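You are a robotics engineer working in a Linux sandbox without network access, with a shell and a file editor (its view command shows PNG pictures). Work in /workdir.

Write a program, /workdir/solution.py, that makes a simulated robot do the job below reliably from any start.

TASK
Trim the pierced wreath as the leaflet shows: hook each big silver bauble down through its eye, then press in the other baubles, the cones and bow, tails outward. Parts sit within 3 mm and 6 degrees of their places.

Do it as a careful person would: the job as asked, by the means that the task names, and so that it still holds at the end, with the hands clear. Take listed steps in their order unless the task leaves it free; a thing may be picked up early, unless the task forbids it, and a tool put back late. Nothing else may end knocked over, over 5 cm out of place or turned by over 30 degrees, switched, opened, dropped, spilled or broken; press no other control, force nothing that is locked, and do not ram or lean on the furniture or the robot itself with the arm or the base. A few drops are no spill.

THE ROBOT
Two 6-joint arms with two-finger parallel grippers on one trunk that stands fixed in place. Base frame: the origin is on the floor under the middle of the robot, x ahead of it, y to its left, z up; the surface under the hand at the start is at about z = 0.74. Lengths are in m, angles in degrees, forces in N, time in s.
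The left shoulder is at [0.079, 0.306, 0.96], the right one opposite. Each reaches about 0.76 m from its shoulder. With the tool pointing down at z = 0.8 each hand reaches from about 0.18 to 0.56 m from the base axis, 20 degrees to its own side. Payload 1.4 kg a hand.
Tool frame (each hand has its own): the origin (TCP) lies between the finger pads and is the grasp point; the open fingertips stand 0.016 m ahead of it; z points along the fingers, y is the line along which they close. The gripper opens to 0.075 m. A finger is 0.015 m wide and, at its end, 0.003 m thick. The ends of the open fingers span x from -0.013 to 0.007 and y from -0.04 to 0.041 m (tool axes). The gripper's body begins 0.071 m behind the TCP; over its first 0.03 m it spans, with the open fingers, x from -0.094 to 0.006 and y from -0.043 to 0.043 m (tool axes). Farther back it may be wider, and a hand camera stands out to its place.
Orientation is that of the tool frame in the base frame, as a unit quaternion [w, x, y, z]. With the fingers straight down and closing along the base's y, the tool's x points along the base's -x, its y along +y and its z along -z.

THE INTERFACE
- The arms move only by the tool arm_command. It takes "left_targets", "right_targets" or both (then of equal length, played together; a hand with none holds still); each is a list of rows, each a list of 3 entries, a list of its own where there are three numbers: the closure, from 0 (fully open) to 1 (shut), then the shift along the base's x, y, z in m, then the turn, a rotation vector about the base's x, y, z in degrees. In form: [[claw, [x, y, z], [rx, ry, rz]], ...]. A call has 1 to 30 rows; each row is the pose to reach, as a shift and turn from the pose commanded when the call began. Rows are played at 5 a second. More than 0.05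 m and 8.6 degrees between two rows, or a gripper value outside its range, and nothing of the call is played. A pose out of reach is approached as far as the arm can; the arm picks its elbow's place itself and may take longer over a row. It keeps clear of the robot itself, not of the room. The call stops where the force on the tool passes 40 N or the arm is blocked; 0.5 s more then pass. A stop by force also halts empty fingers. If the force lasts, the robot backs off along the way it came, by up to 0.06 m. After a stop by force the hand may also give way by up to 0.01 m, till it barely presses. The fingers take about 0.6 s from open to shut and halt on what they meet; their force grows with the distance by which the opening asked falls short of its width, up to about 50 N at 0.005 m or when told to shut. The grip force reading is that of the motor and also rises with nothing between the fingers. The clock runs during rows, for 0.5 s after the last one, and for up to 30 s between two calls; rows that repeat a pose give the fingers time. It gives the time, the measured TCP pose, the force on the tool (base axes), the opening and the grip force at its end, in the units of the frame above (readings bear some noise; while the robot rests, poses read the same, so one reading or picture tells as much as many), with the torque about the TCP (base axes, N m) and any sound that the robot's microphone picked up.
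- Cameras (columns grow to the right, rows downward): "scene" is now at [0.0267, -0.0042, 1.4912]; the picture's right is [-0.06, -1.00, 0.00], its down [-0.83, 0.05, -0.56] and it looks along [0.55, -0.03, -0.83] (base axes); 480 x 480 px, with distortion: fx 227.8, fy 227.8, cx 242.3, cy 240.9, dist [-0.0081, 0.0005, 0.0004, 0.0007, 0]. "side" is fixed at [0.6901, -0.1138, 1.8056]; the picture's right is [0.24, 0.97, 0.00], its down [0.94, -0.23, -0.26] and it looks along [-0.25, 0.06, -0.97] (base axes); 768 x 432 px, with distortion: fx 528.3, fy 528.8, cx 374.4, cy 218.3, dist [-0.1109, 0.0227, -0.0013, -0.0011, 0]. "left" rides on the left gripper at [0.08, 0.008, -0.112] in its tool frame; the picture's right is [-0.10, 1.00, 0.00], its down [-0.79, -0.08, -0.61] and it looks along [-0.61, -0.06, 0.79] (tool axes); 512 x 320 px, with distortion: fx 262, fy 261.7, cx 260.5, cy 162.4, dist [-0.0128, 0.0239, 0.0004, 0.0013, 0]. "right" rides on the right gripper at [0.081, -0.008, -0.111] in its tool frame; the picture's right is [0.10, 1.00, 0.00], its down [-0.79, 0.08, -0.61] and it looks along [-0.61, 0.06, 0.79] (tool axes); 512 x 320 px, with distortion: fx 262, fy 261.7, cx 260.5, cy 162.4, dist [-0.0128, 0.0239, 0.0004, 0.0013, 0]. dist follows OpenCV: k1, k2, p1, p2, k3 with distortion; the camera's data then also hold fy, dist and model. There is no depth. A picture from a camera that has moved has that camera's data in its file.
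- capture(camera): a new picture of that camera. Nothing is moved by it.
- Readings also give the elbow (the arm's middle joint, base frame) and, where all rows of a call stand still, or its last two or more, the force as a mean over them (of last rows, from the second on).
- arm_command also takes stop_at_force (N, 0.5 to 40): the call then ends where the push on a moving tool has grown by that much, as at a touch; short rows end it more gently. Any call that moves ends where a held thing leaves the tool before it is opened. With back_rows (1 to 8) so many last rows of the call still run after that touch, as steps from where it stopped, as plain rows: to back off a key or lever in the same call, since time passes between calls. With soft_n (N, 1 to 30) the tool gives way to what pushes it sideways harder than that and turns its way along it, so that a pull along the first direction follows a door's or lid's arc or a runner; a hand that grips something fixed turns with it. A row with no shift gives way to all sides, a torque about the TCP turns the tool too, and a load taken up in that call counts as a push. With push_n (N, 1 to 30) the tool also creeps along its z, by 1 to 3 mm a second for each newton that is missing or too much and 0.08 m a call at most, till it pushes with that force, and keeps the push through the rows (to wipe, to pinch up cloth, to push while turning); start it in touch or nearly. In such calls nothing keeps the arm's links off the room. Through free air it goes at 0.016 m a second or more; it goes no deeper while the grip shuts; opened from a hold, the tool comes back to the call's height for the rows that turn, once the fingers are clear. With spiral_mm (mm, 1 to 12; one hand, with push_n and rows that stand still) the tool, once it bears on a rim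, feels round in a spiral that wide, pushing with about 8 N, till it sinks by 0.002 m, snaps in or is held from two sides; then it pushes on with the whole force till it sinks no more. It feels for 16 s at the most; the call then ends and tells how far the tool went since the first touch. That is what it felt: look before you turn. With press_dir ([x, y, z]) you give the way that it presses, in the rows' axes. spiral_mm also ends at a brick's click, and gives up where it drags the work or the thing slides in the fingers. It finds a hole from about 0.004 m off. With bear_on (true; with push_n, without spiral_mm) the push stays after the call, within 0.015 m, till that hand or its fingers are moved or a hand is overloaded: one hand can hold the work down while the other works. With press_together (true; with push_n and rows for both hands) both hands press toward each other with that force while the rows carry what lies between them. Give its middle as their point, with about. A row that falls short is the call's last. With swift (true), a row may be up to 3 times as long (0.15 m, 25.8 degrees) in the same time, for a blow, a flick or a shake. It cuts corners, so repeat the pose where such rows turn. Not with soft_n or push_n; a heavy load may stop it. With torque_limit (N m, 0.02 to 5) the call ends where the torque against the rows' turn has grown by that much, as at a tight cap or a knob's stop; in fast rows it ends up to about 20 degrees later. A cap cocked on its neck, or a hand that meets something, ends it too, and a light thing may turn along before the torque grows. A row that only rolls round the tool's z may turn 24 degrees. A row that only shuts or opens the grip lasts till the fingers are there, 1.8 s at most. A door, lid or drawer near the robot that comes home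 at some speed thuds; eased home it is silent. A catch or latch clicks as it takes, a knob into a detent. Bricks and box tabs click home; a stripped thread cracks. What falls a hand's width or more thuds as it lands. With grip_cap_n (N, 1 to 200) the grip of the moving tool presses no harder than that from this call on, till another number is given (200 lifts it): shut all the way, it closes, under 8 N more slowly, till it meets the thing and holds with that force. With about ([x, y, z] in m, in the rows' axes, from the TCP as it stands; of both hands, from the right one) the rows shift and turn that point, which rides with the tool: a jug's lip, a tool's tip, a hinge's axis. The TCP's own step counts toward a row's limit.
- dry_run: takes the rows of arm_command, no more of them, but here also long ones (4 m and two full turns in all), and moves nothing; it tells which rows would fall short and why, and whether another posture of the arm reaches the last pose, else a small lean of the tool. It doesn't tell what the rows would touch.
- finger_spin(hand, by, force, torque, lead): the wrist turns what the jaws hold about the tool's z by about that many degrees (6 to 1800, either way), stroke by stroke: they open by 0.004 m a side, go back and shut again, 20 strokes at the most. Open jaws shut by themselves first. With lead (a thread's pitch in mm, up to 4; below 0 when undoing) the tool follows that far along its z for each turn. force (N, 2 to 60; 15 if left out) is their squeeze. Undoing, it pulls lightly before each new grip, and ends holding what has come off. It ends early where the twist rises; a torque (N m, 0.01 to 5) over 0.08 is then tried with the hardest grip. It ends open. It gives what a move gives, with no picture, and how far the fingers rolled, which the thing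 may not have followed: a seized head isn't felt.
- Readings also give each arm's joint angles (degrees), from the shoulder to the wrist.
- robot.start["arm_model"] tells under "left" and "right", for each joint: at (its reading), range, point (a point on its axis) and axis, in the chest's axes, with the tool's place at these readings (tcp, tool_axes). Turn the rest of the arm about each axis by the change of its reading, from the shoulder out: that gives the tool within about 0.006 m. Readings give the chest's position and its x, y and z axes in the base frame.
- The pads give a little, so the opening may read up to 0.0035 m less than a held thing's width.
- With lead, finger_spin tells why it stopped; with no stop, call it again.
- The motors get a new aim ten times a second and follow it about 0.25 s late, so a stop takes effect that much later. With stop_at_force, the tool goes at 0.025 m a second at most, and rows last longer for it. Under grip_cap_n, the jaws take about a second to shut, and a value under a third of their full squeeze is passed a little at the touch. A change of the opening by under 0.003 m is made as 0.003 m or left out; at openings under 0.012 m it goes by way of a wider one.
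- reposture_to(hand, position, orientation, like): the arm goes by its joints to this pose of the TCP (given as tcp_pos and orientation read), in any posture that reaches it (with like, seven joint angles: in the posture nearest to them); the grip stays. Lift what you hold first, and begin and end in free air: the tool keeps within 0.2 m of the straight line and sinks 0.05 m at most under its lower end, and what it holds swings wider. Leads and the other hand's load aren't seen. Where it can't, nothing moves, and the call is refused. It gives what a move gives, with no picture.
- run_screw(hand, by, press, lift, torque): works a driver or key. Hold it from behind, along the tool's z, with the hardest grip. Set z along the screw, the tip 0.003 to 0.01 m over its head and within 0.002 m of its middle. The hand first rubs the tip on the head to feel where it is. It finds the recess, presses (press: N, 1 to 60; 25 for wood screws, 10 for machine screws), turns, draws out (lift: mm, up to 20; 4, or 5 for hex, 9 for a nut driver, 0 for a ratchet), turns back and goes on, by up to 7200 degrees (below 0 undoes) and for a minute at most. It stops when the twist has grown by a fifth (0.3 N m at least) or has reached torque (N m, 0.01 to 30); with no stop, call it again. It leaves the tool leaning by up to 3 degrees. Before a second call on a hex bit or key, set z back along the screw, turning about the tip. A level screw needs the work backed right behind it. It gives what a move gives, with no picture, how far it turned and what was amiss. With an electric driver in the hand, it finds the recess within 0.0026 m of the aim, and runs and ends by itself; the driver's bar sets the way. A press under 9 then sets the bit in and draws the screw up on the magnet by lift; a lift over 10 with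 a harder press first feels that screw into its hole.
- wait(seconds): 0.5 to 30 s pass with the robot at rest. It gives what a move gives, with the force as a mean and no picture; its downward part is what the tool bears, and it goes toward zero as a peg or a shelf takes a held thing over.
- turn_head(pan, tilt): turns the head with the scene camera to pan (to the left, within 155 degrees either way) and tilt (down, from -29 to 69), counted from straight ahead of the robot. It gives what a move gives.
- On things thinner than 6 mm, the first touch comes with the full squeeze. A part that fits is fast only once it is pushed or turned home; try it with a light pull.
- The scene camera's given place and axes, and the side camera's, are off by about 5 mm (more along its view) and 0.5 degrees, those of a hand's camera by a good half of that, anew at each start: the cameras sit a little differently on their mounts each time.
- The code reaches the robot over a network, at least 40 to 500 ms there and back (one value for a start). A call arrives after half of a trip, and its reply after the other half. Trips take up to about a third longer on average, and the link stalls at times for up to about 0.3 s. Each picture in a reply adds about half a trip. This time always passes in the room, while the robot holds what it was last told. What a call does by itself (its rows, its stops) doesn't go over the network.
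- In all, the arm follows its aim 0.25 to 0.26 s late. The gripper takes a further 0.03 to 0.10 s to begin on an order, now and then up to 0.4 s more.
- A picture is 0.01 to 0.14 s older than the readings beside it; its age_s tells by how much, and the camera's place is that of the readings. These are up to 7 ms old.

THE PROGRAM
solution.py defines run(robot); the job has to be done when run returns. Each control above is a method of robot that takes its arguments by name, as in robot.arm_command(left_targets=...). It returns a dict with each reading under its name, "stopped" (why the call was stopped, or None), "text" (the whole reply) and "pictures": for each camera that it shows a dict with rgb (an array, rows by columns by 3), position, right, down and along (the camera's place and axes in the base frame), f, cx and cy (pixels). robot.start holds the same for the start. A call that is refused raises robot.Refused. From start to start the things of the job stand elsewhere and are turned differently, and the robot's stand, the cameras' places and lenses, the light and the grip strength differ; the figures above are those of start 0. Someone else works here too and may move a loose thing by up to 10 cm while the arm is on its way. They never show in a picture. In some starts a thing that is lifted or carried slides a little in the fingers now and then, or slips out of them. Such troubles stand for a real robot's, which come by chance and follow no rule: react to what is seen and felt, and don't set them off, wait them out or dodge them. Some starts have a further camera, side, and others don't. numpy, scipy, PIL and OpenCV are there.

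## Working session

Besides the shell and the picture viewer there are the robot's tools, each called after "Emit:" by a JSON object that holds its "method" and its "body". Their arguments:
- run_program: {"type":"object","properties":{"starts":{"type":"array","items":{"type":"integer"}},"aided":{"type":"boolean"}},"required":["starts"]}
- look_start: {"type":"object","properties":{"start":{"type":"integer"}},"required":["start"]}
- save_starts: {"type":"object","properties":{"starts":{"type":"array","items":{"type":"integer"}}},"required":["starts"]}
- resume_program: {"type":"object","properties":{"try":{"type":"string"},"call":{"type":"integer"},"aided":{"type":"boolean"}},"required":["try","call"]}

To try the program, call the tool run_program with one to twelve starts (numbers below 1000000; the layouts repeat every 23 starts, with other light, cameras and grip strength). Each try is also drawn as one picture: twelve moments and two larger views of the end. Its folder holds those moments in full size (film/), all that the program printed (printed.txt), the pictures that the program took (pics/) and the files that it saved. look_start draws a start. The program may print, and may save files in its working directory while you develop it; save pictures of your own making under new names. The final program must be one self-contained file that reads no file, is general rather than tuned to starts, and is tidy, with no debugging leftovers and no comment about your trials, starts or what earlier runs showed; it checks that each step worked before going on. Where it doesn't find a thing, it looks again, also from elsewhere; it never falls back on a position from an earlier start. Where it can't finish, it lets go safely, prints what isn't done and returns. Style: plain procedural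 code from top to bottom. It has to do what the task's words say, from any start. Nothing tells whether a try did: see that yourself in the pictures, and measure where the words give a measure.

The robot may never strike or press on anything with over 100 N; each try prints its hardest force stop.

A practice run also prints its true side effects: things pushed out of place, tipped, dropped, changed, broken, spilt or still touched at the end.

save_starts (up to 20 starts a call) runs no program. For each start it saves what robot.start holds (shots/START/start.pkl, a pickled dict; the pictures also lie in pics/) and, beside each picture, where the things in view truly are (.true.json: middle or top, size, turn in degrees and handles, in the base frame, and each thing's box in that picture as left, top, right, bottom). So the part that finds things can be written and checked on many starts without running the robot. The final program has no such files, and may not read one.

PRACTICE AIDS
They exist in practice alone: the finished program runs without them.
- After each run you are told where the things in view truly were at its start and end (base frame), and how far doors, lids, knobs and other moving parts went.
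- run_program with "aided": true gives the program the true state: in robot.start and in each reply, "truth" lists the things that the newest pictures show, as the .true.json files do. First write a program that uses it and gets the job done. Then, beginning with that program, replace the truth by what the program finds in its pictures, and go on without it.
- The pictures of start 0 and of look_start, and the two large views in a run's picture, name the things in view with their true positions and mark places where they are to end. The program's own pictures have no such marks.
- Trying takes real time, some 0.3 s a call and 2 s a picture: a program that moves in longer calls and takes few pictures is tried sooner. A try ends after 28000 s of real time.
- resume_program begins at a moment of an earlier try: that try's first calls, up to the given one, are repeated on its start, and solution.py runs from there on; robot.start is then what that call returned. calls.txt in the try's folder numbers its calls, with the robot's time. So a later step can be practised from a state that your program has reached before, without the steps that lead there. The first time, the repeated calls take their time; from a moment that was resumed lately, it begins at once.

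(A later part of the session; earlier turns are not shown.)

```bash
cd /workdir; ls; ls src; wc -l src/*; cat src/a_base.py
```

```text
__pycache__
build.py
cal17.pkl
cal22.pkl
cal4.pkl
cal8.pkl
core.py
crops.py
cue.py
d2.py
dev.py
dv.py
ed.py
fr.py
gr.py
kin.py
lib.py
off.py
pics
rec.py
runs
shots
shp.py
solution.py
src
start0
summ.py
t1.py
t10.py
t2.py
t3.py
t4.py
t5.py
t6.py
t7.py
t8.py
t9.py
up.py
v
vis0.py
wm1.py
wm2.py
wm3.py
wm4.py
wm5.py
wm6.py
wreath_mean.npy
wviews.pkl
a_base.py
b_wreath.py
c_room.py
d_shapes.py
e_fit.py
f_find.py
g_hands.py
h_plan.py
i_carry.py
  440 src/a_base.py
  394 src/b_wreath.py
   71 src/c_room.py
   96 src/d_shapes.py
  230 src/e_fit.py
  166 src/f_find.py
   64 src/g_hands.py
  172 src/h_plan.py
  183 src/i_carry.py
 1816 total
"""Trim the pierced wreath as the leaflet shows.

The arms are first calibrated against the wreath's own hole pattern. Every part is then found
by fitting its shape to the edges in the hand cameras' pictures, carried to its place (set down
and taken anew on the way where one grip cannot do it), pressed home and checked.
Lengths are in metres, angles in radians and poses are 4x4 matrices in the base frame.
"""
import itertools
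from functools import partial
from types import SimpleNamespace as Record

import cv2
import numpy as np
from scipy.sparse import csr_matrix
from scipy.sparse.csgraph import dijkstra
from scipy.spatial.transform import Rotation

MM, DEG = 0.001, np.pi / 180
UP = np.array([0.0, 0.0, 1.0])
TABLE = 0.74
random = np.random.default_rng(0)
world = Record(robot=None, arms={}, wreath=None, boxes={}, parts=[], heard="",
               floor=TABLE + 0.08)


class Trouble(Exception):
    """A step did not work out and has to be planned anew."""


# ---------------------------------------------------------------- poses

def pose(position=(0, 0, 0), rotation=np.eye(3)):
    position, rotation = np.asarray(position, float), np.asarray(rotation, float)
    T = np.zeros(np.broadcast_shapes(position.shape[:-1], rotation.shape[:-2]) + (4, 4))
    T[..., :3, :3], T[..., :3, 3], T[..., 3, 3] = rotation, position, 1
    return T


def turn(axis, angle):
    """A turn about the x, y or z axis (0, 1, 2)."""
    i, j = (axis + 1) % 3, (axis + 2) % 3
    T = np.zeros(np.shape(angle) + (4, 4)) + np.eye(4)
    T[..., i, i] = T[..., j, j] = np.cos(angle)
    T[..., j, i], T[..., i, j] = np.sin(angle), -np.sin(angle)
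    return T


def rotation(vector):
    vector = np.array(vector, float)
    return Rotation.from_rotvec(vector.reshape(-1, 3)).as_matrix().reshape(vector.shape + (3,))


def inverse(T):
    R = np.swapaxes(T[..., :3, :3], -1, -2)
    return pose(-(R @ T[..., :3, 3:])[..., 0], R)


def nudged(T, step):
    """T shifted by step[:3] and turned about its own origin by step[3:], in the outer axes."""
    step = np.asarray(step, float)
    return pose(T[..., :3, 3] + step[..., :3], rotation(step[..., 3:]) @ T[..., :3, :3])


def difference(A, B):
    """The step that nudges B to A."""
    R = A[..., :3, :3] @ np.swapaxes(B[..., :3, :3], -1, -2)
    spin = Rotation.from_matrix(R.reshape(-1, 3, 3)).as_rotvec().reshape(R.shape[:-1])
    return np.concatenate([A[..., :3, 3] - B[..., :3, 3], spin], -1)


def shifted(T, shift):
    return pose(shift) @ T


def carry(T, points):
    return points @ np.swapaxes(T[..., :3, :3], -1, -2) + T[..., None, :3, 3]


def norm(v):
    return np.sqrt((v * v).sum(-1))


def unit(v):
    return v / (norm(v)[..., None] + 1e-12)


def heading(v):
    return np.arctan2(v[..., 1], v[..., 0])


def polar(radius, angle, z=0.0):
    return np.stack(np.broadcast_arrays(radius * np.cos(angle), radius * np.sin(angle), z), -1)


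# ---------------------------------------------------------------- the arms' geometry

LINKS = pose([[0, 0, 0], [0.02, 0, 0], [0, 0, 0.264], [0.245, 0, 0.06], [0, 0, -0.074], [0, 0, 0]])
AXES = (2, 1, 1, 1, 0, 2)
ZEROS = np.array([0, 0, -90, -90, 0, 0]) * DEG
FLANGE = turn(1, np.pi) @ pose([0.044, 0, 0.1663])
LIMITS = np.array([[-130, -80, 22, -87, -87, -117], [130, 115, 172, 87, 87, 117]]) * DEG
MASSES = np.array([0, 1.47, 0.98, 0.47, 0.4, 0.75])
MASS_CENTRES = np.array([[0, 0, 0], [0, 0, 0.13], [0.125, 0, 0.05], [0, 0, -0.055], [0, 0, 0], [-0.02, 0, -0.07]])
STIFFNESS = np.array([80, 80, 80, 10, 10, 10.0])
MOUNTS = {"left": pose([0.0801, 0.0077, -0.111], rotation(np.array([-28.5, -31.47, 91.7]) * DEG)),
          "right": pose([0.0801, -0.0077, -0.1114], rotation(np.array([-30.6, -27.75, 81.1]) * DEG))}
OPENING = 0.075

# What the readings miss: joint zeros, sag under load, backlash, the arm's foot, the camera's mount.
ERROR_MEAN = np.r_[np.zeros(6), np.full(3, 0.3 * DEG), -0.2 * DEG, np.full(5, -0.07 * DEG), np.zeros(4), -0.7 * DEG,
                   np.zeros(7)]
ERROR_SPREAD = np.r_[np.array([1, 1, 1, 3, 3, 3]) * DEG, np.full(3, 0.2 * DEG), np.full(6, 0.07 * DEG),
                     np.array([6, 5, 4]) * MM, np.array([0.4, 0.5, 0.01]) * DEG, np.full(3, 2 * MM),
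                     np.full(3, 0.3 * DEG)]


def chain(arm, q):
    """The frames of the six links."""
    T, frames = pose(arm.shoulder), []
    for j in range(6):
        T = T @ LINKS[j] @ turn(AXES[j], q[..., j] + ZEROS[j])
        frames.append(T)
    return np.stack(frames, -3)


def forward(arm, q):
    return chain(arm, q)[..., 5, :, :] @ FLANGE


def backward(arm, T):
    """The joint angles of a tool pose, NaN where it is out of reach."""
    T = T @ inverse(FLANGE)
    wrist = T[..., :3, 3] - arm.shoulder
    swing = heading(wrist)
    M = turn(2, -swing) @ T
    pitch = np.arctan2(M[..., 0, 2], M[..., 2, 2])
    out = norm(wrist[..., :2]) - 0.02 + 0.074 * np.sin(pitch)
    up = wrist[..., 2] + 0.074 * np.cos(pitch)
    upper, fore = 0.264, np.hypot(0.245, 0.06)
    cosine = (out ** 2 + up ** 2 - upper ** 2 - fore ** 2) / (2 * upper * fore)
    bend = np.arccos(np.where(np.abs(cosine) < 1, cosine, np.nan))
    shoulder = np.arctan2(out, up) - np.arctan2(fore * np.sin(bend), upper + fore * cosine)
    elbow = bend + np.arctan2(0.06, 0.245)
    return np.stack([swing, shoulder, elbow, pitch + np.pi - shoulder - elbow,
                     np.arcsin(np.clip(-M[..., 1, 2], -1, 1)), np.arctan2(M[..., 1, 0], M[..., 1, 1])], -1)


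def joint_axes(frames):
    return np.stack([frames[..., j, :3, AXES[j]] for j in range(6)], -2)


def jacobian(arm, q, point):
    frames = chain(arm, q)
    axes = joint_axes(frames)
    columns = np.concatenate([np.cross(axes, point[..., None, :] - frames[..., :3, 3]), axes], -1)
    return np.swapaxes(columns, -1, -2)


def weight_torque(arm, q):
    frames = chain(arm, q)
    centres = carry(frames, MASS_CENTRES[:, None])[..., 0, :]
    moment = np.cumsum((MASSES[:, None] * centres)[..., ::-1, :], -2)[..., ::-1, :]
    moment = moment - np.cumsum(MASSES[::-1])[::-1, None] * frames[..., :3, 3]
    return (np.cross(moment, -9.81 * UP) * joint_axes(frames)).sum(-1)


def joint_error(arm, q, lean, errors):
    sag = np.zeros(np.broadcast_shapes(q.shape, errors.shape[:-1] + (6,)))
    sag[..., 1:4] = errors[..., 6:9] * weight_torque(arm, q)[..., 1:4] / [6, 5, 1]
    return errors[..., :6] + sag + errors[..., 9:15] * lean


def foot_error(arm, errors):
    step = errors[..., 15:21] + errors[..., 3:4] * [0.22, 0, 0, 0, 0, 0]
    return nudged(pose(arm.shoulder), step) @ pose(-arm.shoulder)


def true_tool(arm, q, lean=0.0, errors=None):
    """Where the tool truly is at the joint readings q; lean is the side on which the backlash lies."""
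    errors = arm.errors if errors is None else errors
    return foot_error(arm, errors) @ forward(arm, q + joint_error(arm, q, lean, errors))


def mount(arm, errors=None):
    return nudged(MOUNTS[arm.name], (arm.errors if errors is None else errors)[..., 21:])


def joints_for(arm, T, lean=0.0):
    """The joint readings at which the tool truly is at T."""
    q = backward(arm, inverse(foot_error(arm, arm.errors)) @ T)
    return q - joint_error(arm, q, lean, arm.errors)


def joint_room(q):
    """The least distance to a joint's limit; negative where q cannot be reached."""
    return np.nan_to_num(np.minimum(q - LIMITS[0], LIMITS[1] - q).min(-1), nan=-1.0)


# ---------------------------------------------------------------- keeping clear of things

FINGER_Z = np.array([-60, -51, -48, -42, -31, -20, -10, -2, 4, 9, 13, 16]) * MM
FINGER_FRONT = np.array([-96, -96, -80, -65, -50, -40, -30, -22.5, -17, -12.5, -9.5, -7]) * MM
FINGER_THICKNESS = np.array([23, 23, 21, 19, 14.5, 10.5, 7, 5.3, 4.3, 3.6, 3, 2.6]) * MM
FINGER_BACK = 7.5 * MM
FINGER_POINTS = np.array([[x, y, z, max(0, -z) / 15]
                          for z, front, thickness in zip(FINGER_Z, FINGER_FRONT, FINGER_THICKNESS)
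                          for x in np.linspace(front, FINGER_BACK, 4 if z > 0 else 6) for y in (0, thickness)])
BODY_POINTS = np.array([[x, y, -70, 15] for x in np.linspace(-87, -3, 6) for y in np.linspace(-33, 33, 5)]
                       + [[-44, 0, z, 36] for z in (-110, -140, -170)] + [[x, 0, -125, 12] for x in (5, 25, 45, 65)]
                       + [[86, y, -120, 20] for y in (-8, 8)]) * MM
LINK_POINTS = [(2, [0, 0, 0], 0.055), (2, [0.07, 0, 0.055], 0.05), (2, [0.16, 0, 0.06], 0.045),
               (3, [0, 0, 0], 0.05), (3, [0.035, 0, -0.074], 0.04), (3, [0.065, 0, -0.074], 0.04)]
TRUNK = (pose([0.05, 0, 0.835]), np.array([0.127, 0.44, 0.03]))
MAST = (pose([-0.03, 0, 1.2]), np.array([0.09, 0.09, 0.4]))
WREATH_TOP = 0.7692


def hand_spheres(gap):
    """The gripper at an opening as spheres (x, y, z, radius) in the tool frame."""
    shut = np.vstack([FINGER_POINTS, FINGER_POINTS * [1, -1, 1, 1], BODY_POINTS])
    sides = np.repeat([0.5, -0.5, 0], [len(FINGER_POINTS), len(FINGER_POINTS), len(BODY_POINTS)])
    return shut + np.multiply.outer(gap, sides[:, None] * [0, 1, 0, 0])


def placed(T, spheres):
    centres = carry(T, spheres[..., :3])
    return np.concatenate([centres, np.broadcast_to(spheres[..., 3:], centres.shape[:-1] + (1,))], -1)


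def arm_spheres(arm, q, gap, load=None):
    frames, tool = chain(arm, q), true_tool(arm, q)
    links = [placed(frames[..., j, :, :], np.array([[*centre, radius]])) for j, centre, radius in LINK_POINTS]
    held = [] if load is None else [placed(tool, load)]
    return np.concatenate(links + [placed(tool, hand_spheres(gap))] + held, -2)


def part_spheres(but=None):
    """The spheres of each part that is not in a hand."""
    return [placed(part.pose, part.shape.spheres) for part in world.parts if part is not but and not part.holder]


def distance_to_spheres(points, spheres):
    squares = (points ** 2).sum(1)[:, None] + (spheres[:, :3] ** 2).sum(1) - 2 * points @ spheres[:, :3].T
    return (np.sqrt(np.abs(squares)) - spheres[:, 3]).min(1)


def distance_to_box(points, box):
    outside = np.abs((points - box[0][:3, 3]) @ box[0][:3, :3]) - box[1]
    return norm(np.maximum(outside, 0)) + np.minimum(outside.max(-1), 0)


def distance_to_wreath(points):
    radius = norm(points[..., :2] - world.wreath[:2, 3])
    side, above = np.abs(radius - 0.1135) - 0.04, points[..., 2] - WREATH_TOP + 0.014
    return np.hypot(np.maximum(side, 0), np.maximum(above, 0)) - 0.014


def distance_to_room(points, parts, far=0.03):
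    """How far points are from the fixed things, the wreath and the spheres of the given parts, up to far."""
    distance, columns = np.full(len(points), far), np.ascontiguousarray(points.T)
    things = [(T[:3, 3], np.abs(T[:3, :3]) @ half, partial(distance_to_box, box=(T, half)))
              for T, half in (TRUNK, MAST, *world.boxes.values())]
    things += [(spheres[0, :3], (np.abs(spheres[:, :3] - spheres[0, :3]) + spheres[:, 3:]).max(0),
                partial(distance_to_spheres, spheres=spheres)) for spheres in parts]
    if world.wreath is not None:
        things.append((world.wreath[:3, 3], np.array([0.17, 0.17, 0.001]) + UP * 0.015, distance_to_wreath))
    for centre, half, measure in things:
        near = np.flatnonzero(np.abs(columns[1] - centre[1]) < half[1] + far)
        for axis in (2, 0):
            near = near[np.abs(columns[axis, near] - centre[axis]) < half[axis] + far]
        if len(near):
            distance[near] = np.minimum(distance[near], measure(points[near]))
    return distance


def distance_to_arm(points, arm):
    body = arm_spheres(arm, arm.q, arm.gap, load_spheres(arm))
    return distance_to_spheres(points, body[(body[:, 3] > 0.005) | (np.arange(len(body)) % 5 == 0)] + [0, 0, 0, 0.025])


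def clearance(spheres, but=None, arm=None):
    """How far each set of spheres keeps from the table, the room and, for an arm's spheres, the other arm."""
    points = spheres[..., :3].reshape(-1, 3)
    distance = np.minimum(points[:, 2] - world.floor, distance_to_room(points, part_spheres(but), 0.1))
    if arm is not None:
        distance = np.minimum(distance, distance_to_arm(points, other_arm(arm)))
    return (distance.reshape(spheres.shape[:-1]) - spheres[..., 3]).min(-1)


def load_spheres(arm):
    held = [placed(part.in_hand, part.shape.spheres) for part in world.parts if part.holder is arm]
    return held[0] if held else None


def room_at(arm, q):
    return clearance(arm_spheres(arm, q, arm.gap, load_spheres(arm)), arm=arm)


# ---------------------------------------------------------------- moving

def take_readings(reply):
    """Joint angles from the joint and tool readings together, which is finer than either."""
    for arm in world.arms.values():
        side = np.sign(arm.shoulder[1])
        read = np.array(reply[arm.name + "_joint angles"]) * DEG
        q = np.array([-side * read[0], read[1], read[3], read[4], side * (read[5] - np.pi / 2), side * read[6]])
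        w, x, y, z = reply[arm.name + "_orientation"]
        tool = pose(reply[arm.name + "_tcp_pos"], Rotation.from_quat([x, y, z, w]).as_matrix())
        weights = np.repeat([1 / (0.1 * MM), 1 / (0.05 * DEG)], 3)
        A = np.vstack([jacobian(arm, q, tool[:3, 3]) * weights[:, None], np.eye(6) / (0.04 * DEG)])
        misfit = np.r_[difference(tool, forward(arm, q)) * weights, np.zeros(6)]
        arm.q = q + np.linalg.lstsq(A, misfit, rcond=None)[0]
        arm.gap, arm.grip_force = reply[arm.name + "_finger_gap"], reply[arm.name + "_grasp_force"]
        arm.force = np.array(reply[arm.name + "_wrist_force"])
    world.heard += " " + str(reply.get("heard", ""))


def friction_lag(arm, q, way):
    """How far the aim has to lead each joint for it to slide in the given way (+1 or -1)."""
    load = np.abs(weight_torque(arm, q))
    band = ([0.2, 0.55, 0.35, 0.45, 0.6, 0.6] + load * [0, 0.1, 0.1, 0.25, 0.2, 0]) * DEG
    return arm.lag_bias + way * band * arm.lag_scale


def backlash(arm):
    return np.clip((arm.aim - arm.q - arm.lag_bias) / (friction_lag(arm, arm.q, 1) - arm.lag_bias), -1, 1)


def tool_of(arm):
    return true_tool(arm, arm.q, backlash(arm))


def play(arm, aims, **options):
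    """Send joint aims as rows; the arm's aim is taken up anew where the call is cut short."""
    aims = np.array(aims)
    for first in range(0, len(aims), 30):
        steps = difference(forward(arm, aims[first:first + 30]), forward(arm, arm.aim))
        rows = [[arm.claw, step[:3].tolist(), (step[3:] / DEG).tolist()] for step in steps]
        reply = world.robot.arm_command(**{arm.name + "_targets": rows}, **options)
        take_readings(reply)
        arm.aim = aims[first:first + 30][-1]
        short = [key for key in reply if "out of reach" in key]
        if reply["stopped"] or short:
            arm.aim = arm.q.copy()
            raise Trouble(f"the {arm.name} arm stopped: {reply['stopped'] or reply[short[0]]}")


def ramp(arm, start, end, pace=1.0):
    """Evenly spaced joint angles from start to end, each within a row's reach of the one before."""
    steps = np.diff(forward(arm, np.linspace(start, end, 9)), axis=0)
    length = max(norm(steps[:, :3, 3]).max() / 0.04, norm(steps[:, :3, :3].reshape(-1, 9)).max() / (10 * DEG))
    return list(np.linspace(start, end, int(8 * length / pace) + 2)[1:])


def follow(arm, waypoints, pace=1.0, rest=2):
    """Pass through joint waypoints, leading each joint by its friction."""
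    aims, q, start = [arm.aim], arm.q, arm.q
    for goal in waypoints:
        moving = np.abs(goal - q) > 0.03 * DEG
        way = np.where(moving, np.sign(goal - q), arm.way)
        steady = (way == arm.way) & (np.abs(goal - start) < 3 * DEG)
        aim = np.where(steady, aims[-1] + (goal - q) * moving, goal + friction_lag(arm, goal, way))
        aims += ramp(arm, aims[-1], aim, pace)
        arm.way, slid, q = way, np.abs(goal - q) > 2 * DEG, goal
    play(arm, aims[1:] + aims[-1:] * rest)
    miss = np.clip(arm.aim - arm.q - friction_lag(arm, arm.q, arm.way), -0.5 * DEG, 0.5 * DEG) * slid
    arm.lag_bias = arm.lag_bias + 0.15 * miss
    arm.lag_scale = np.clip(arm.lag_scale + 0.15 * miss * arm.way / DEG, 0.5, 1.8)


def route(arm, goal):
    """Waypoints on which the arm and what it holds keep clear of everything."""
    def length(a, b):
        return norm((b - a) * [1.5, 1.5, 1, 0.6, 0.6, 0.4])

    def free(i, j):
        if (i, j) not in checked:
            path = np.linspace(nodes[i], nodes[j], int(length(nodes[i], nodes[j]) / (2.5 * DEG)) + 3)
            wanted = np.minimum(np.minimum(ends[0] + length(arm.q, path) * 0.03, ends[1] + length(goal, path) * 0.03),
                                0.025)
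            checked[i, j] = (room_at(arm, path) > wanted - 0.002).all()
        return checked[i, j]

    nodes, checked = [arm.q, goal], {}
    ends = np.minimum(room_at(arm, np.array(nodes)), 0.015)
    if free(0, 1):
        return [goal]
    for q in (arm.q, goal, (arm.q + goal) / 2):
        tool = true_tool(arm, q)
        nodes += [joints_for(arm, shifted(tool, rise * way)) for rise in (0.05, 0.11) for way in (UP, -tool[:3, 2])]
        nodes += [q - [0, lift * DEG, 0, 0, 0, 0] for lift in (12, 30)]
        nodes.append(np.r_[q[0], arm.park[1:4], 0, q[5]])
    usable = [i for i in range(2, len(nodes)) if joint_room(nodes[i]) > 0]
    paths = [(0, *via, 1) for count in (1, 2) for via in itertools.permutations(usable, count)]
    paths.sort(key=lambda path: sum(length(nodes[i], nodes[j]) + 0.05 for i, j in zip(path, path[1:])))
    for path in paths:
        if all(free(i, j) for i, j in zip(path, path[1:])):
            return [nodes[i] for i in path[1:]]
    raise Trouble(f"no free way for the {arm.name} arm")


def travel(arm, goal):
    follow(arm, route(arm, goal))


def set_fingers(arm, gap, **options):
    arm.claw = float(np.clip(1 - gap / OPENING, 0, 1))
    play(arm, [arm.aim] * 4, **options)


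def other_arm(arm):
    return world.arms["left" if arm.name == "right" else "right"]


def is_parked(arm):
    return np.abs(arm.q - arm.park).max() < 5 * DEG


def park(arm):
    if not is_parked(arm):
        travel(arm, arm.park)


def make_way(arm, goal):
    """Park the other arm if it is near the way of this one."""
    spheres = arm_spheres(arm, np.linspace(arm.q, goal, 8), arm.gap).reshape(-1, 4)
    if (distance_to_arm(spheres[:, :3], other_arm(arm)) - spheres[:, 3]).min() < 0.02:
        park(other_arm(arm))


def start_arms():
    for name, side in (("left", 1), ("right", -1)):
        world.arms[name] = Record(name=name, shoulder=np.array([0.06, 0.3 * side, 0.96]), errors=ERROR_MEAN.copy(),
                                  park=np.array([55 * side, -12, 100, 75, 0, 0]) * DEG, claw=0.0, way=np.zeros(6),
                                  lag_bias=np.zeros(6), lag_scale=np.ones(6), gains=np.ones(3, np.float32))
    take_readings(world.robot.start)
    for arm in world.arms.values():
        arm.aim = arm.q.copy()
    for arm in world.arms.values():
        make_view(world.robot.start["pictures"][arm.name], arm)
```

```bash
cd /workdir; cat src/b_wreath.py
```

```text
# ---------------------------------------------------------------- pictures

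def project(view, points, T=None):
    """Pixels of points as seen by the view's camera, or by that camera at the pose T."""
    local = carry(inverse(view.pose if T is None else T), points)
    depth = np.maximum(local[..., 2], 0.005)
    x, y = np.clip(local[..., 0] / depth, -2, 2), np.clip(local[..., 1] / depth, -2, 2)
    k1, k2, p1, p2 = view.dist[:4]
    r2 = x * x + y * y
    radial = 1 + r2 * (k1 + r2 * k2)
    bent = np.stack([x * radial + 2 * p1 * x * y + p2 * (r2 + 2 * x * x),
                     y * radial + 2 * p2 * x * y + p1 * (r2 + 2 * y * y)], -1)
    return bent * view.focal + view.centre


def rays(view, pixels):
    K = np.array([[view.focal[0], 0, view.centre[0]], [0, view.focal[1], view.centre[1]], [0, 0, 1]])
    flat = cv2.undistortPoints(np.array(pixels, float).reshape(-1, 1, 2), K, view.dist)[:, 0]
    return unit(np.c_[flat, np.ones(len(flat))] @ view.pose[:3, :3].T)


def sample(image, pixels):
    grid = pixels.astype(np.float32).reshape(len(pixels), -1, 2)
    values = cv2.remap(image, grid, None, cv2.INTER_LINEAR, borderMode=cv2.BORDER_REPLICATE)
    return values.reshape(pixels.shape[:-1] + image.shape[2:])


BODY_PIECES = [np.array(list(itertools.product(*spans))) for spans in (((-0.08, -0.008), (-0.036, 0.036), (-0.2, -0.08)),
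                                                                       ((0, 0.106), (-0.025, 0.025), (-0.14, -0.1)))]


def gripper_pieces(gap):
    """The gripper as convex sets of corners in the tool frame."""
    finger = FINGER_POINTS[:, :3] + [0, gap / 2, 0]
    halves = [finger[finger[:, 2] > -0.032], finger[finger[:, 2] < -0.03]]
    slide = np.array(list(itertools.product((-0.098, 0.012), (-0.045, 0.045), (-0.085, -0.055))))
    return halves + [half * [1, -1, 1] for half in halves] + [slide]


def blot(view, pieces, grow):
    mask = np.zeros(view.rgb.shape[:2], np.uint8)
    for corners in pieces:
        cv2.fillConvexPoly(mask, cv2.convexHull(np.round(project(view, corners)).astype(np.int32)), 1)
    return cv2.dilate(mask, np.ones((2 * grow + 1, 2 * grow + 1), np.uint8))


def make_view(picture, arm=None):
    view = Record(rgb=picture["rgb"].astype(np.float32) + 12, dist=np.array(picture.get("dist", np.zeros(5)), float),
                  focal=np.array([picture["f"], picture.get("fy", picture["f"])]),
                  centre=np.array([picture["cx"], picture["cy"]]), arm=arm, cues={})
    view.free = np.pad(np.ones(np.array(view.rgb.shape[:2]) - 6, np.float32), 3)
    if arm is None:
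        axes = np.stack([picture["right"], picture["down"], picture["along"]], 1)
        view.pose = pose(picture["position"], Rotation.from_matrix(axes).as_matrix())
    else:
        view.q, view.lean, view.tool = arm.q, backlash(arm), tool_of(arm)
        view.pose, view.rgb = view.tool @ mount(arm), view.rgb * arm.gains
        view.free *= 1 - blot(view, [carry(view.tool, piece) for piece in gripper_pieces(arm.gap)], 4)
        other = other_arm(arm)
        pieces = [carry(tool_of(other), piece) for piece in gripper_pieces(other.gap) + BODY_PIECES]
        view.free *= 1 - blot(view, [piece for piece in pieces if carry(inverse(view.pose), piece)[:, 2].min() > 0.02], 2)
        arm.view = view
    return view


def look(arm=None):
    """A new picture from an arm's camera, or from the head."""
    name = arm.name if arm else "scene"
    return make_view(world.robot.capture(camera=name)["pictures"][name], arm)


def in_sight(eye, points, spheres):
    """Whether no sphere stands between the eye and each point."""
    if not len(spheres):
        return np.ones(points.shape[:-1], bool)
    sight, offsets = points - eye, spheres[:, :3] - eye
    along = unit(sight) @ offsets.T
    aside = (offsets ** 2).sum(1) - along ** 2
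    return ~((aside < spheres[:, 3] ** 2) & (along > 0) & (along < norm(sight)[..., None])).any(-1)


def seen(view, points, T=None):
    return sample(view.free, project(view, points, T)[:, None])[:, 0] > 0.99


def table_map(view, T, low, high, cell):
    """The picture laid flat on the xy-plane of the frame T, and where it shows that plane."""
    x, y = np.meshgrid(np.arange(low[0], high[0], cell), np.arange(low[1], high[1], cell), indexing="ij")
    pixels = project(view, carry(T, np.stack([x, y, 0 * x], -1)))
    return sample(view.rgb, pixels), sample(view.free, pixels) > 0.99


def standpoints(arm, target, near, far, slant=60 * DEG):
    """Joint angles and camera poses from which the target shows above the fingers."""
    count = 4000
    lean = np.arccos(random.uniform(np.cos(slant), 1, count))
    sight = turn(2, random.uniform(-np.pi, np.pi, count)) @ turn(1, np.pi - lean)
    squint = turn(0, -random.uniform(13, 23, count) * DEG) @ turn(1, random.uniform(-22, 22, count) * DEG)
    cameras = sight @ turn(2, random.uniform(-np.pi, np.pi, count)) @ squint
    cameras[:, :3, 3] = target - sight[:, :3, 2] * random.uniform(near, far, count)[:, None]
    q = joints_for(arm, cameras @ inverse(mount(arm)))
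    reached = joint_room(q) > 4 * DEG
    return q[reached], cameras[reached]


def look_from_best(arm, q, merit, room=0.02):
    """Go to the best of the given joint angles that is safe, and take a picture."""
    merit = merit - 0.15 * norm((q - arm.q) * [1.5, 1.5, 1, 0.6, 0.6, 0.4])
    for batch in np.array_split(np.argsort(-merit), len(q) // 12 + 1):
        for i in batch[room_at(arm, q[batch]) > room] if len(batch) else ():
            try:
                travel(arm, q[i])
                return look(arm)
            except Trouble as trouble:
                print(trouble)
    raise Trouble(f"the {arm.name} arm has no place to look from")


# ---------------------------------------------------------------- the wreath

# The leaflet's plan: each place's kind and its angle on the circle of holes, the bow at the bottom.
PLACES = [("silver", -28.48), ("silver", -151.51), ("silver", 82.46), ("hook", -9.3), ("hook", -170.84),
          ("hook", 101.79), ("red", 54.95), ("red", -56), ("red", -124), ("gold", 12.43), ("gold", 167.5),
          ("gold", 123.54), ("cone", 33.58), ("cone", 145.46), ("bow", -90)]
HOLE_CIRCLE, OUTER_RIM, INNER_RIM, RIM_ROUNDING, CHAMFER = 0.112, 0.1369, 0.0869, 0.0026, 0.0017
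WREATH_COLOUR = np.array([170, 181, 123])
BORES = {"silver": 0.0178, "red": 0.0056, "gold": 0.0056, "cone": 0.0022, "bow": 0.0022, "hook": 0.0015}


def greenness(rgb):
    return np.log(rgb) @ np.array([-0.75, 1, -0.25], np.float32)


def ball_rims(eye, centres, radius):
    """Points around each ball that lie on its outline as seen from the eye."""
    sight = centres - eye
    across = unit(np.cross(sight, [0.8, 0.6, 0.01]))
    radius = radius / np.sqrt(1 - np.minimum(radius / norm(sight), 0.9) ** 2)
    axes = np.stack([across, np.cross(unit(sight), across)], 1) * radius[:, None, None]
    return centres[:, None] + polar(1, np.arange(32) * np.pi / 16)[:, :2] @ axes


def wreath_outline(eye):
    """Points on the edges of the wreath's top, holes and baubles, with tangents, weights and bores, in its frame."""
    edges = []
    for radius, side, count in ((OUTER_RIM, 1, 180), (INNER_RIM, -1, 120)):
        out = polar(1, np.arange(count) * 2 * np.pi / count)
        core = out * (radius - side * RIM_ROUNDING) - UP * RIM_ROUNDING
        slope = np.arctan2(-side * ((eye - core) * out).sum(1), (eye - core)[:, 2])
        angle = np.where(slope > 0, np.pi / 2 - slope, 0.9)[:, None]
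        edges.append((core + RIM_ROUNDING * (out * side * np.sin(angle) + UP * np.cos(angle)),
                      side * np.cross(UP, out), np.where(slope > 0.15, 1, 0.3), np.full(count, radius)))
    for kind, angle in PLACES:
        count, chamfer = {"silver": 32, "red": 16, "gold": 16}.get(kind, 8), CHAMFER * (kind != "silver")
        out = polar(1, np.arange(count) * 2 * np.pi / count)
        throat = polar(HOLE_CIRCLE, angle * DEG, -chamfer) + out * BORES[kind]
        covered = ((eye - throat) * out).sum(1) > (eye - throat)[:, 2]
        edges.append((throat + covered[:, None] * chamfer * (out + UP), np.cross(out, UP),
                      np.full(count, 1 if count > 8 else 0.7), np.full(count, BORES[kind])))
    for part in world.parts:
        if part.place is not None and part.shape.radius:
            centre = carry(inverse(world.wreath), part.pose[None, :3, 3])[0]
            rim = ball_rims(eye, centre[None], part.shape.radius)[0]
            edges.append((rim, np.cross(rim - centre, unit(eye - centre)) / part.shape.radius, np.full(32, 0.5), np.zeros(32)))
    return [np.concatenate(column) for column in zip(*edges)]


def edge_profiles(image, pixels, normals, reach):
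    """Colours just inside and outside of each pixel, as it slides by half pixels along its normal."""
    slide = np.arange(-reach - 2, reach + 2.01, 0.5)
    line = pixels[:, None] + normals[:, None] * slide[:, None]
    across = normals[:, None, ::-1] * [-0.7, 0.7]
    profile = (sample(image, line - across) + sample(image, line) + sample(image, line + across)) / 3
    smooth = (profile[:, :-3] + profile[:, 1:-2] + profile[:, 2:-1] + profile[:, 3:]) / 4
    return slide[4:-4], smooth[:, :-5], smooth[:, 5:], profile[:, 4:-4]


def strongest(slide, strength, merit):
    """Where along each profile the best peak of strength lies, how strong it is and its merit."""
    peak = np.zeros(strength.shape, bool)
    peak[:, 1:-1] = (strength[:, 1:-1] >= strength[:, 2:]) & (strength[:, 1:-1] >= strength[:, :-2])
    i, j = np.arange(len(peak)), np.clip((merit * peak).argmax(1), 1, len(slide) - 2)
    before, at, after = strength[i, j - 1], strength[i, j], strength[i, j + 1]
    between = np.clip((before - after) / np.minimum(before - 2 * at + after, -1e-6), -1, 1)
    return slide[j] + 0.25 * between, at, (merit * peak)[i, j]


SMALL_STEPS = np.vstack([np.zeros(6), np.eye(6) * 1e-5])


def fit_wreath(view, camera, reaches, spread):
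    """Refine the camera's pose in the wreath's frame; gives it, its information and the share of edges met."""
    prior, stiffness = camera, np.diag(np.repeat(spread, 3) ** -2.0)
    covers = placed(inverse(world.wreath), np.vstack(part_spheres() + [np.zeros((0, 4))])) + [0, 0, 0, 0.003]
    for held in world.parts:
        if held.holder:
            T = camera @ inverse(view.pose) @ tool_of(held.holder) @ held.in_hand
            covers = np.vstack([covers, placed(T, held.shape.spheres) + [0, 0, 0, 0.004]])
    for reach in reaches:
        points, tangents, weights, bores = wreath_outline(camera[:3, 3])
        use = seen(view, points, camera) & in_sight(camera[:3, 3], points * 0.99 + camera[:3, 3] * 0.01, covers)
        use &= (bores > 0.003) | (bores == 0) | (reach < 4)
        if use.sum() < 40:
            return camera, None, 0.0
        points, tangents, weights, bores = points[use], tangents[use], weights[use], bores[use]
        pixels = project(view, points, camera)
        normals = unit(project(view, points + tangents * 1e-4, camera) - pixels)[:, ::-1] * [-1, 1]
        slide, inside, outside, _ = edge_profiles(view.rgb, pixels, normals, reach)
        step = (inside - outside) / inside.mean((1, 2), keepdims=True)
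        strength = np.where(((bores > 0.05) | (bores == 0))[:, None], norm(step) / 1.7, step.mean(2))
        merit = np.minimum(strength, 0.3 + 0.1 * strength) * ((greenness(inside) > 0.06) | (bores == 0)[:, None])
        offset, strength, merit = strongest(slide, strength, merit * np.exp(-0.5 * (slide / reach) ** 2))
        found, trust = pixels + normals * offset[:, None], weights * np.minimum(strength / 0.2, 1) * (merit > 0.05)
        for _ in range(3):
            misses = ((project(view, points, nudged(camera, SMALL_STEPS)) - found) * normals).sum(-1)
            miss, J = misses[0], (misses[1:] - misses[0]).T / 1e-5
            weighted = J.T * trust / (1 + (4 * miss / reach) ** 2) / 0.5
            information = weighted @ J
            camera = nudged(camera, -np.linalg.solve(information + stiffness,
                                                     weighted @ miss + stiffness @ difference(camera, prior)))
    met = (merit > 0.05) & (np.abs(miss) < 0.8)
    shares = [np.average(met[group], weights=weights[group]) if group.sum() > 7 else 0.0
              for group in (bores > 0.05, bores < 0.05)]
    return camera, information, min(shares)


def centre_on_green(view, camera, span):
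    """Shift the camera in the wreath's frame till the green ring lies where it should."""
    cell, size = 0.003, 0.15
    colours, shown = table_map(view, view.pose @ inverse(camera), [-size - span] * 2, [size + span] * 2, cell)
    green, light = (greenness(colours) > 0.08) & shown, np.log(colours).mean(2)
    if green.sum() < 50:
        return camera
    green &= light > np.median(light[green]) - 0.35
    radius = np.hypot(*np.meshgrid(*[np.arange(-size, size, cell)] * 2))
    ring = np.where((radius > INNER_RIM) & (radius < OUTER_RIM), 1, -0.5 * ((radius > 0.07) & (radius < size)))
    match = cv2.matchTemplate(np.where(green, 1, -0.5 * shown).astype(np.float32), ring.astype(np.float32),
                              cv2.TM_CCORR)
    return shifted(camera, np.r_[span - cell * np.array(np.unravel_index(match.argmax(), match.shape)), 0])


def spins_of_holes(view, camera, span):
    """The camera turned about the wreath's axis so that dark spots lie on its holes, likeliest first."""
    angles = np.arange(0, 360, 0.5)
    pixels = project(view, polar(np.arange(0.095, 0.128, MM), angles[:, None] * DEG), camera)
    colours = sample(view.rgb, pixels)
    light = np.log(colours).mean(2)
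    shown = ((sample(view.free, pixels) > 0.99) & (greenness(colours) > 0.03)).mean(1) > 0.6
    dark = np.clip(np.percentile(light, 75, axis=1) - light[:, 12:21].mean(1), 0, 0.5) * shown
    pattern = np.zeros(len(angles))
    for kind, angle in PLACES:
        away = (angles - angle + 180) % 360 - 180
        bump = np.exp(-0.5 * (away / 1.6) ** 2) - 0.4 * np.exp(-0.5 * (away / 4) ** 2)
        pattern += {"silver": 0, "hook": 0.1, "cone": 0.4, "bow": 0.4}.get(kind, 1) * bump
    shifts = np.arange(-2 * span, 2 * span + 1)
    match = np.array([dark @ np.roll(pattern, shift) for shift in shifts])
    peaks = [i for i in np.argsort(-match) if match[i] == match[max(i - 6, 0):i + 7].max()]
    return [turn(2, -shifts[i] * 0.5 * DEG) @ camera for i in peaks[:4]]


def search_wreath(view, span):
    """The camera's pose in the wreath's frame where the wreath may lie up to span off and turned any way."""
    spread = (0.02, 3 * DEG)
    camera = centre_on_green(view, inverse(world.wreath) @ view.pose, span)
    camera = fit_wreath(view, camera, (14, 9, 6), spread)[0]
    return max((fit_wreath(view, spun, (6, 4, 3, 2, 2), spread) for spun in spins_of_holes(view, camera, 180)),
               key=lambda fit: fit[2])


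def levelled(T, height):
    return pose([*T[:2, 3], height]) @ turn(2, heading(T[:3, 0]))


def glance_at_wreath():
    """Find the wreath roughly in the head camera's picture."""
    if world.wreath is None:
        world.wreath = pose([0.45, 0, WREATH_TOP])
    for pan, tilt in ((0, 60), (15, 52), (-15, 66)):
        take_readings(world.robot.turn_head(pan=pan, tilt=tilt))
        view = look()
        camera = centre_on_green(view, inverse(world.wreath) @ view.pose, 0.3)
        T = levelled(view.pose @ inverse(camera), WREATH_TOP)
        colours, _ = table_map(view, T, (-0.15, -0.15), (0.15, 0.15), 0.005)
        if (greenness(colours) > 0.08).mean() > 0.22:
            world.wreath = T
            return view
    raise Trouble("the wreath is not to be seen")


# ---------------------------------------------------------------- calibration

WREATH_SPREAD = np.array([0.05, 0.05, 0.0003, 0.0005, 0.0005, 0.2])
READING_NOISE = np.repeat([0.35 * MM, 0.06 * DEG], 3)


def predicted_cameras(arm, q, lean, unknowns, wreath):
    """Camera poses in the wreath's frame for sets of unknowns: the arm's errors and a nudge of the wreath."""
    errors = unknowns[..., None, :-6]
    return inverse(nudged(wreath, unknowns[..., None, -6:])) @ true_tool(arm, q, lean, errors) @ mount(arm, errors)


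def solve_errors(views, wreath):
    """Fit both arms' errors and the wreath's pose to views of the wreath; gives each arm's covariance."""
    arms, size = list(world.arms.values()), len(ERROR_MEAN)
    mean, spread = np.r_[ERROR_MEAN, ERROR_MEAN, np.zeros(6)], np.r_[ERROR_SPREAD, ERROR_SPREAD, WREATH_SPREAD]
    x = np.r_[arms[0].errors, arms[1].errors, difference(world.wreath, wreath)]
    columns = {arm.name: np.r_[k * size:(k + 1) * size, 2 * size:2 * size + 6] for k, arm in enumerate(arms)}
    for rounds in range(6):
        normal, gradient = np.diag(spread ** -2), (x - mean) / spread ** 2
        for arm in arms:
            own, c = [view for view in views if view.arm is arm], columns[arm.name]
            if not own:
                continue
            q, lean, cameras, weights = (np.array([getattr(view, key) for view in own])
                                         for key in ("q", "lean", "camera", "weight"))
            trials = x[c] + np.vstack([np.zeros(len(c)), np.eye(len(c)) * 1e-6])
            misses = difference(predicted_cameras(arm, q, lean, trials, wreath), cameras)
            J = np.moveaxis(misses[1:] - misses[0], 0, -1) / 1e-6
            if rounds > 1:
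                weights = weights / (1 + np.einsum("ni,nij,nj->n", misses[0], weights, misses[0]) / 15)[:, None, None]
            normal[np.ix_(c, c)] += np.einsum("nia,nib->ab", J, weights @ J)
            gradient[c] += np.einsum("nia,nij,nj->a", J, weights, misses[0])
        x = x - np.linalg.solve(normal, gradient)
    for arm in arms:
        arm.errors = x[columns[arm.name][:size]]
    world.wreath = nudged(wreath, x[-6:])
    return {name: np.linalg.inv(normal)[np.ix_(c, c)] for name, c in columns.items()}


def sensitivity(arm, q):
    """The camera poses expected at the joint angles q, and how they change with the unknowns."""
    unknowns = np.r_[arm.errors, np.zeros(6)]
    trials = unknowns + np.vstack([np.zeros(len(unknowns)), np.eye(len(unknowns)) * 1e-6])
    cameras = predicted_cameras(arm, q, 0.0, trials, world.wreath)
    return cameras[0], np.moveaxis(difference(cameras[1:], cameras[0]), 0, -1) / 1e-6


def sight_wreath(arm, covariance, rough):
    """Look at the wreath from where it tells most about the arm's errors; None if it is not made out."""
    targets = carry(world.wreath, polar(0.03 if rough else 0.08, random.uniform(0, 2 * np.pi, 4000)))
    near, far, slant = (0.3, 0.4, 40) if rough else (0.2, 0.32, 55)
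    q, cameras = (column[:200] for column in standpoints(arm, targets, near, far, slant * DEG))
    J = sensitivity(arm, q)[1] / (2 * READING_NOISE[:, None])
    gain = np.linalg.slogdet(np.eye(6) + J @ covariance @ np.swapaxes(J, 1, 2))[1]
    ring = carry(world.wreath, polar(HOLE_CIRCLE, np.arange(0, 360, 10) * DEG))
    shown = np.array([seen(arm.view, ring, camera).mean() for camera in cameras])
    view = look_from_best(arm, q, gain * np.minimum(shown / (0.8 if rough else 0.55), 1) ** 3, 0.04 if rough else 0.02)
    view.camera, information, share = search_wreath(view, 0.06)
    if share < 0.5:
        return None
    view.weight = np.linalg.inv(2 * np.linalg.inv(information + np.eye(6)) + np.diag(READING_NOISE ** 2))
    return view


def surprise(view, covariance):
    expected, J = sensitivity(view.arm, view.q[None])
    miss = difference(view.camera, expected[0])
    return miss @ np.linalg.solve(J[0] @ covariance @ J[0].T + np.linalg.inv(view.weight), miss)


def balance_colours(arm, views):
    """Take the cast out of an arm's camera, by the colour in which it shows the wreath's top."""
    ring, colours = polar(0.097, np.arange(0, 360, 3) * DEG), []
    for view in views:
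        if view.arm is arm:
            colours += list(sample(view.rgb, project(view, ring, view.camera)[None])[0, seen(view, ring, view.camera)])
    arm.gains = (arm.gains * WREATH_COLOUR / np.median(colours, 0)).astype(np.float32)


def calibrate():
    """Learn the arms' errors from pictures of the wreath, which has to lie still meanwhile."""
    left, right = world.arms.values()
    left.errors, right.errors = ERROR_MEAN.copy(), ERROR_MEAN.copy()
    glance_at_wreath()
    views, guess = [], world.wreath
    covariances = solve_errors(views, guess)
    for arm, total in ((left, 11), (right, 23), (left, 24)):
        park(other_arm(arm))
        misses = 0
        while len(views) < total:
            view = sight_wreath(arm, covariances[arm.name], sum(v.arm is arm for v in views) < 3)
            if view and not views:
                guess = world.wreath = levelled(view.pose @ inverse(view.camera), WREATH_TOP)
            if view and surprise(view, covariances[arm.name]) < 80:
                views, misses = views + [view], 0
                covariances = solve_errors(views, guess)
            elif (misses := misses + 1) == 3:
                raise Trouble("the wreath is not where it was")
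    park(left)
    for arm in (left, right):
        balance_colours(arm, views)
    return views
```

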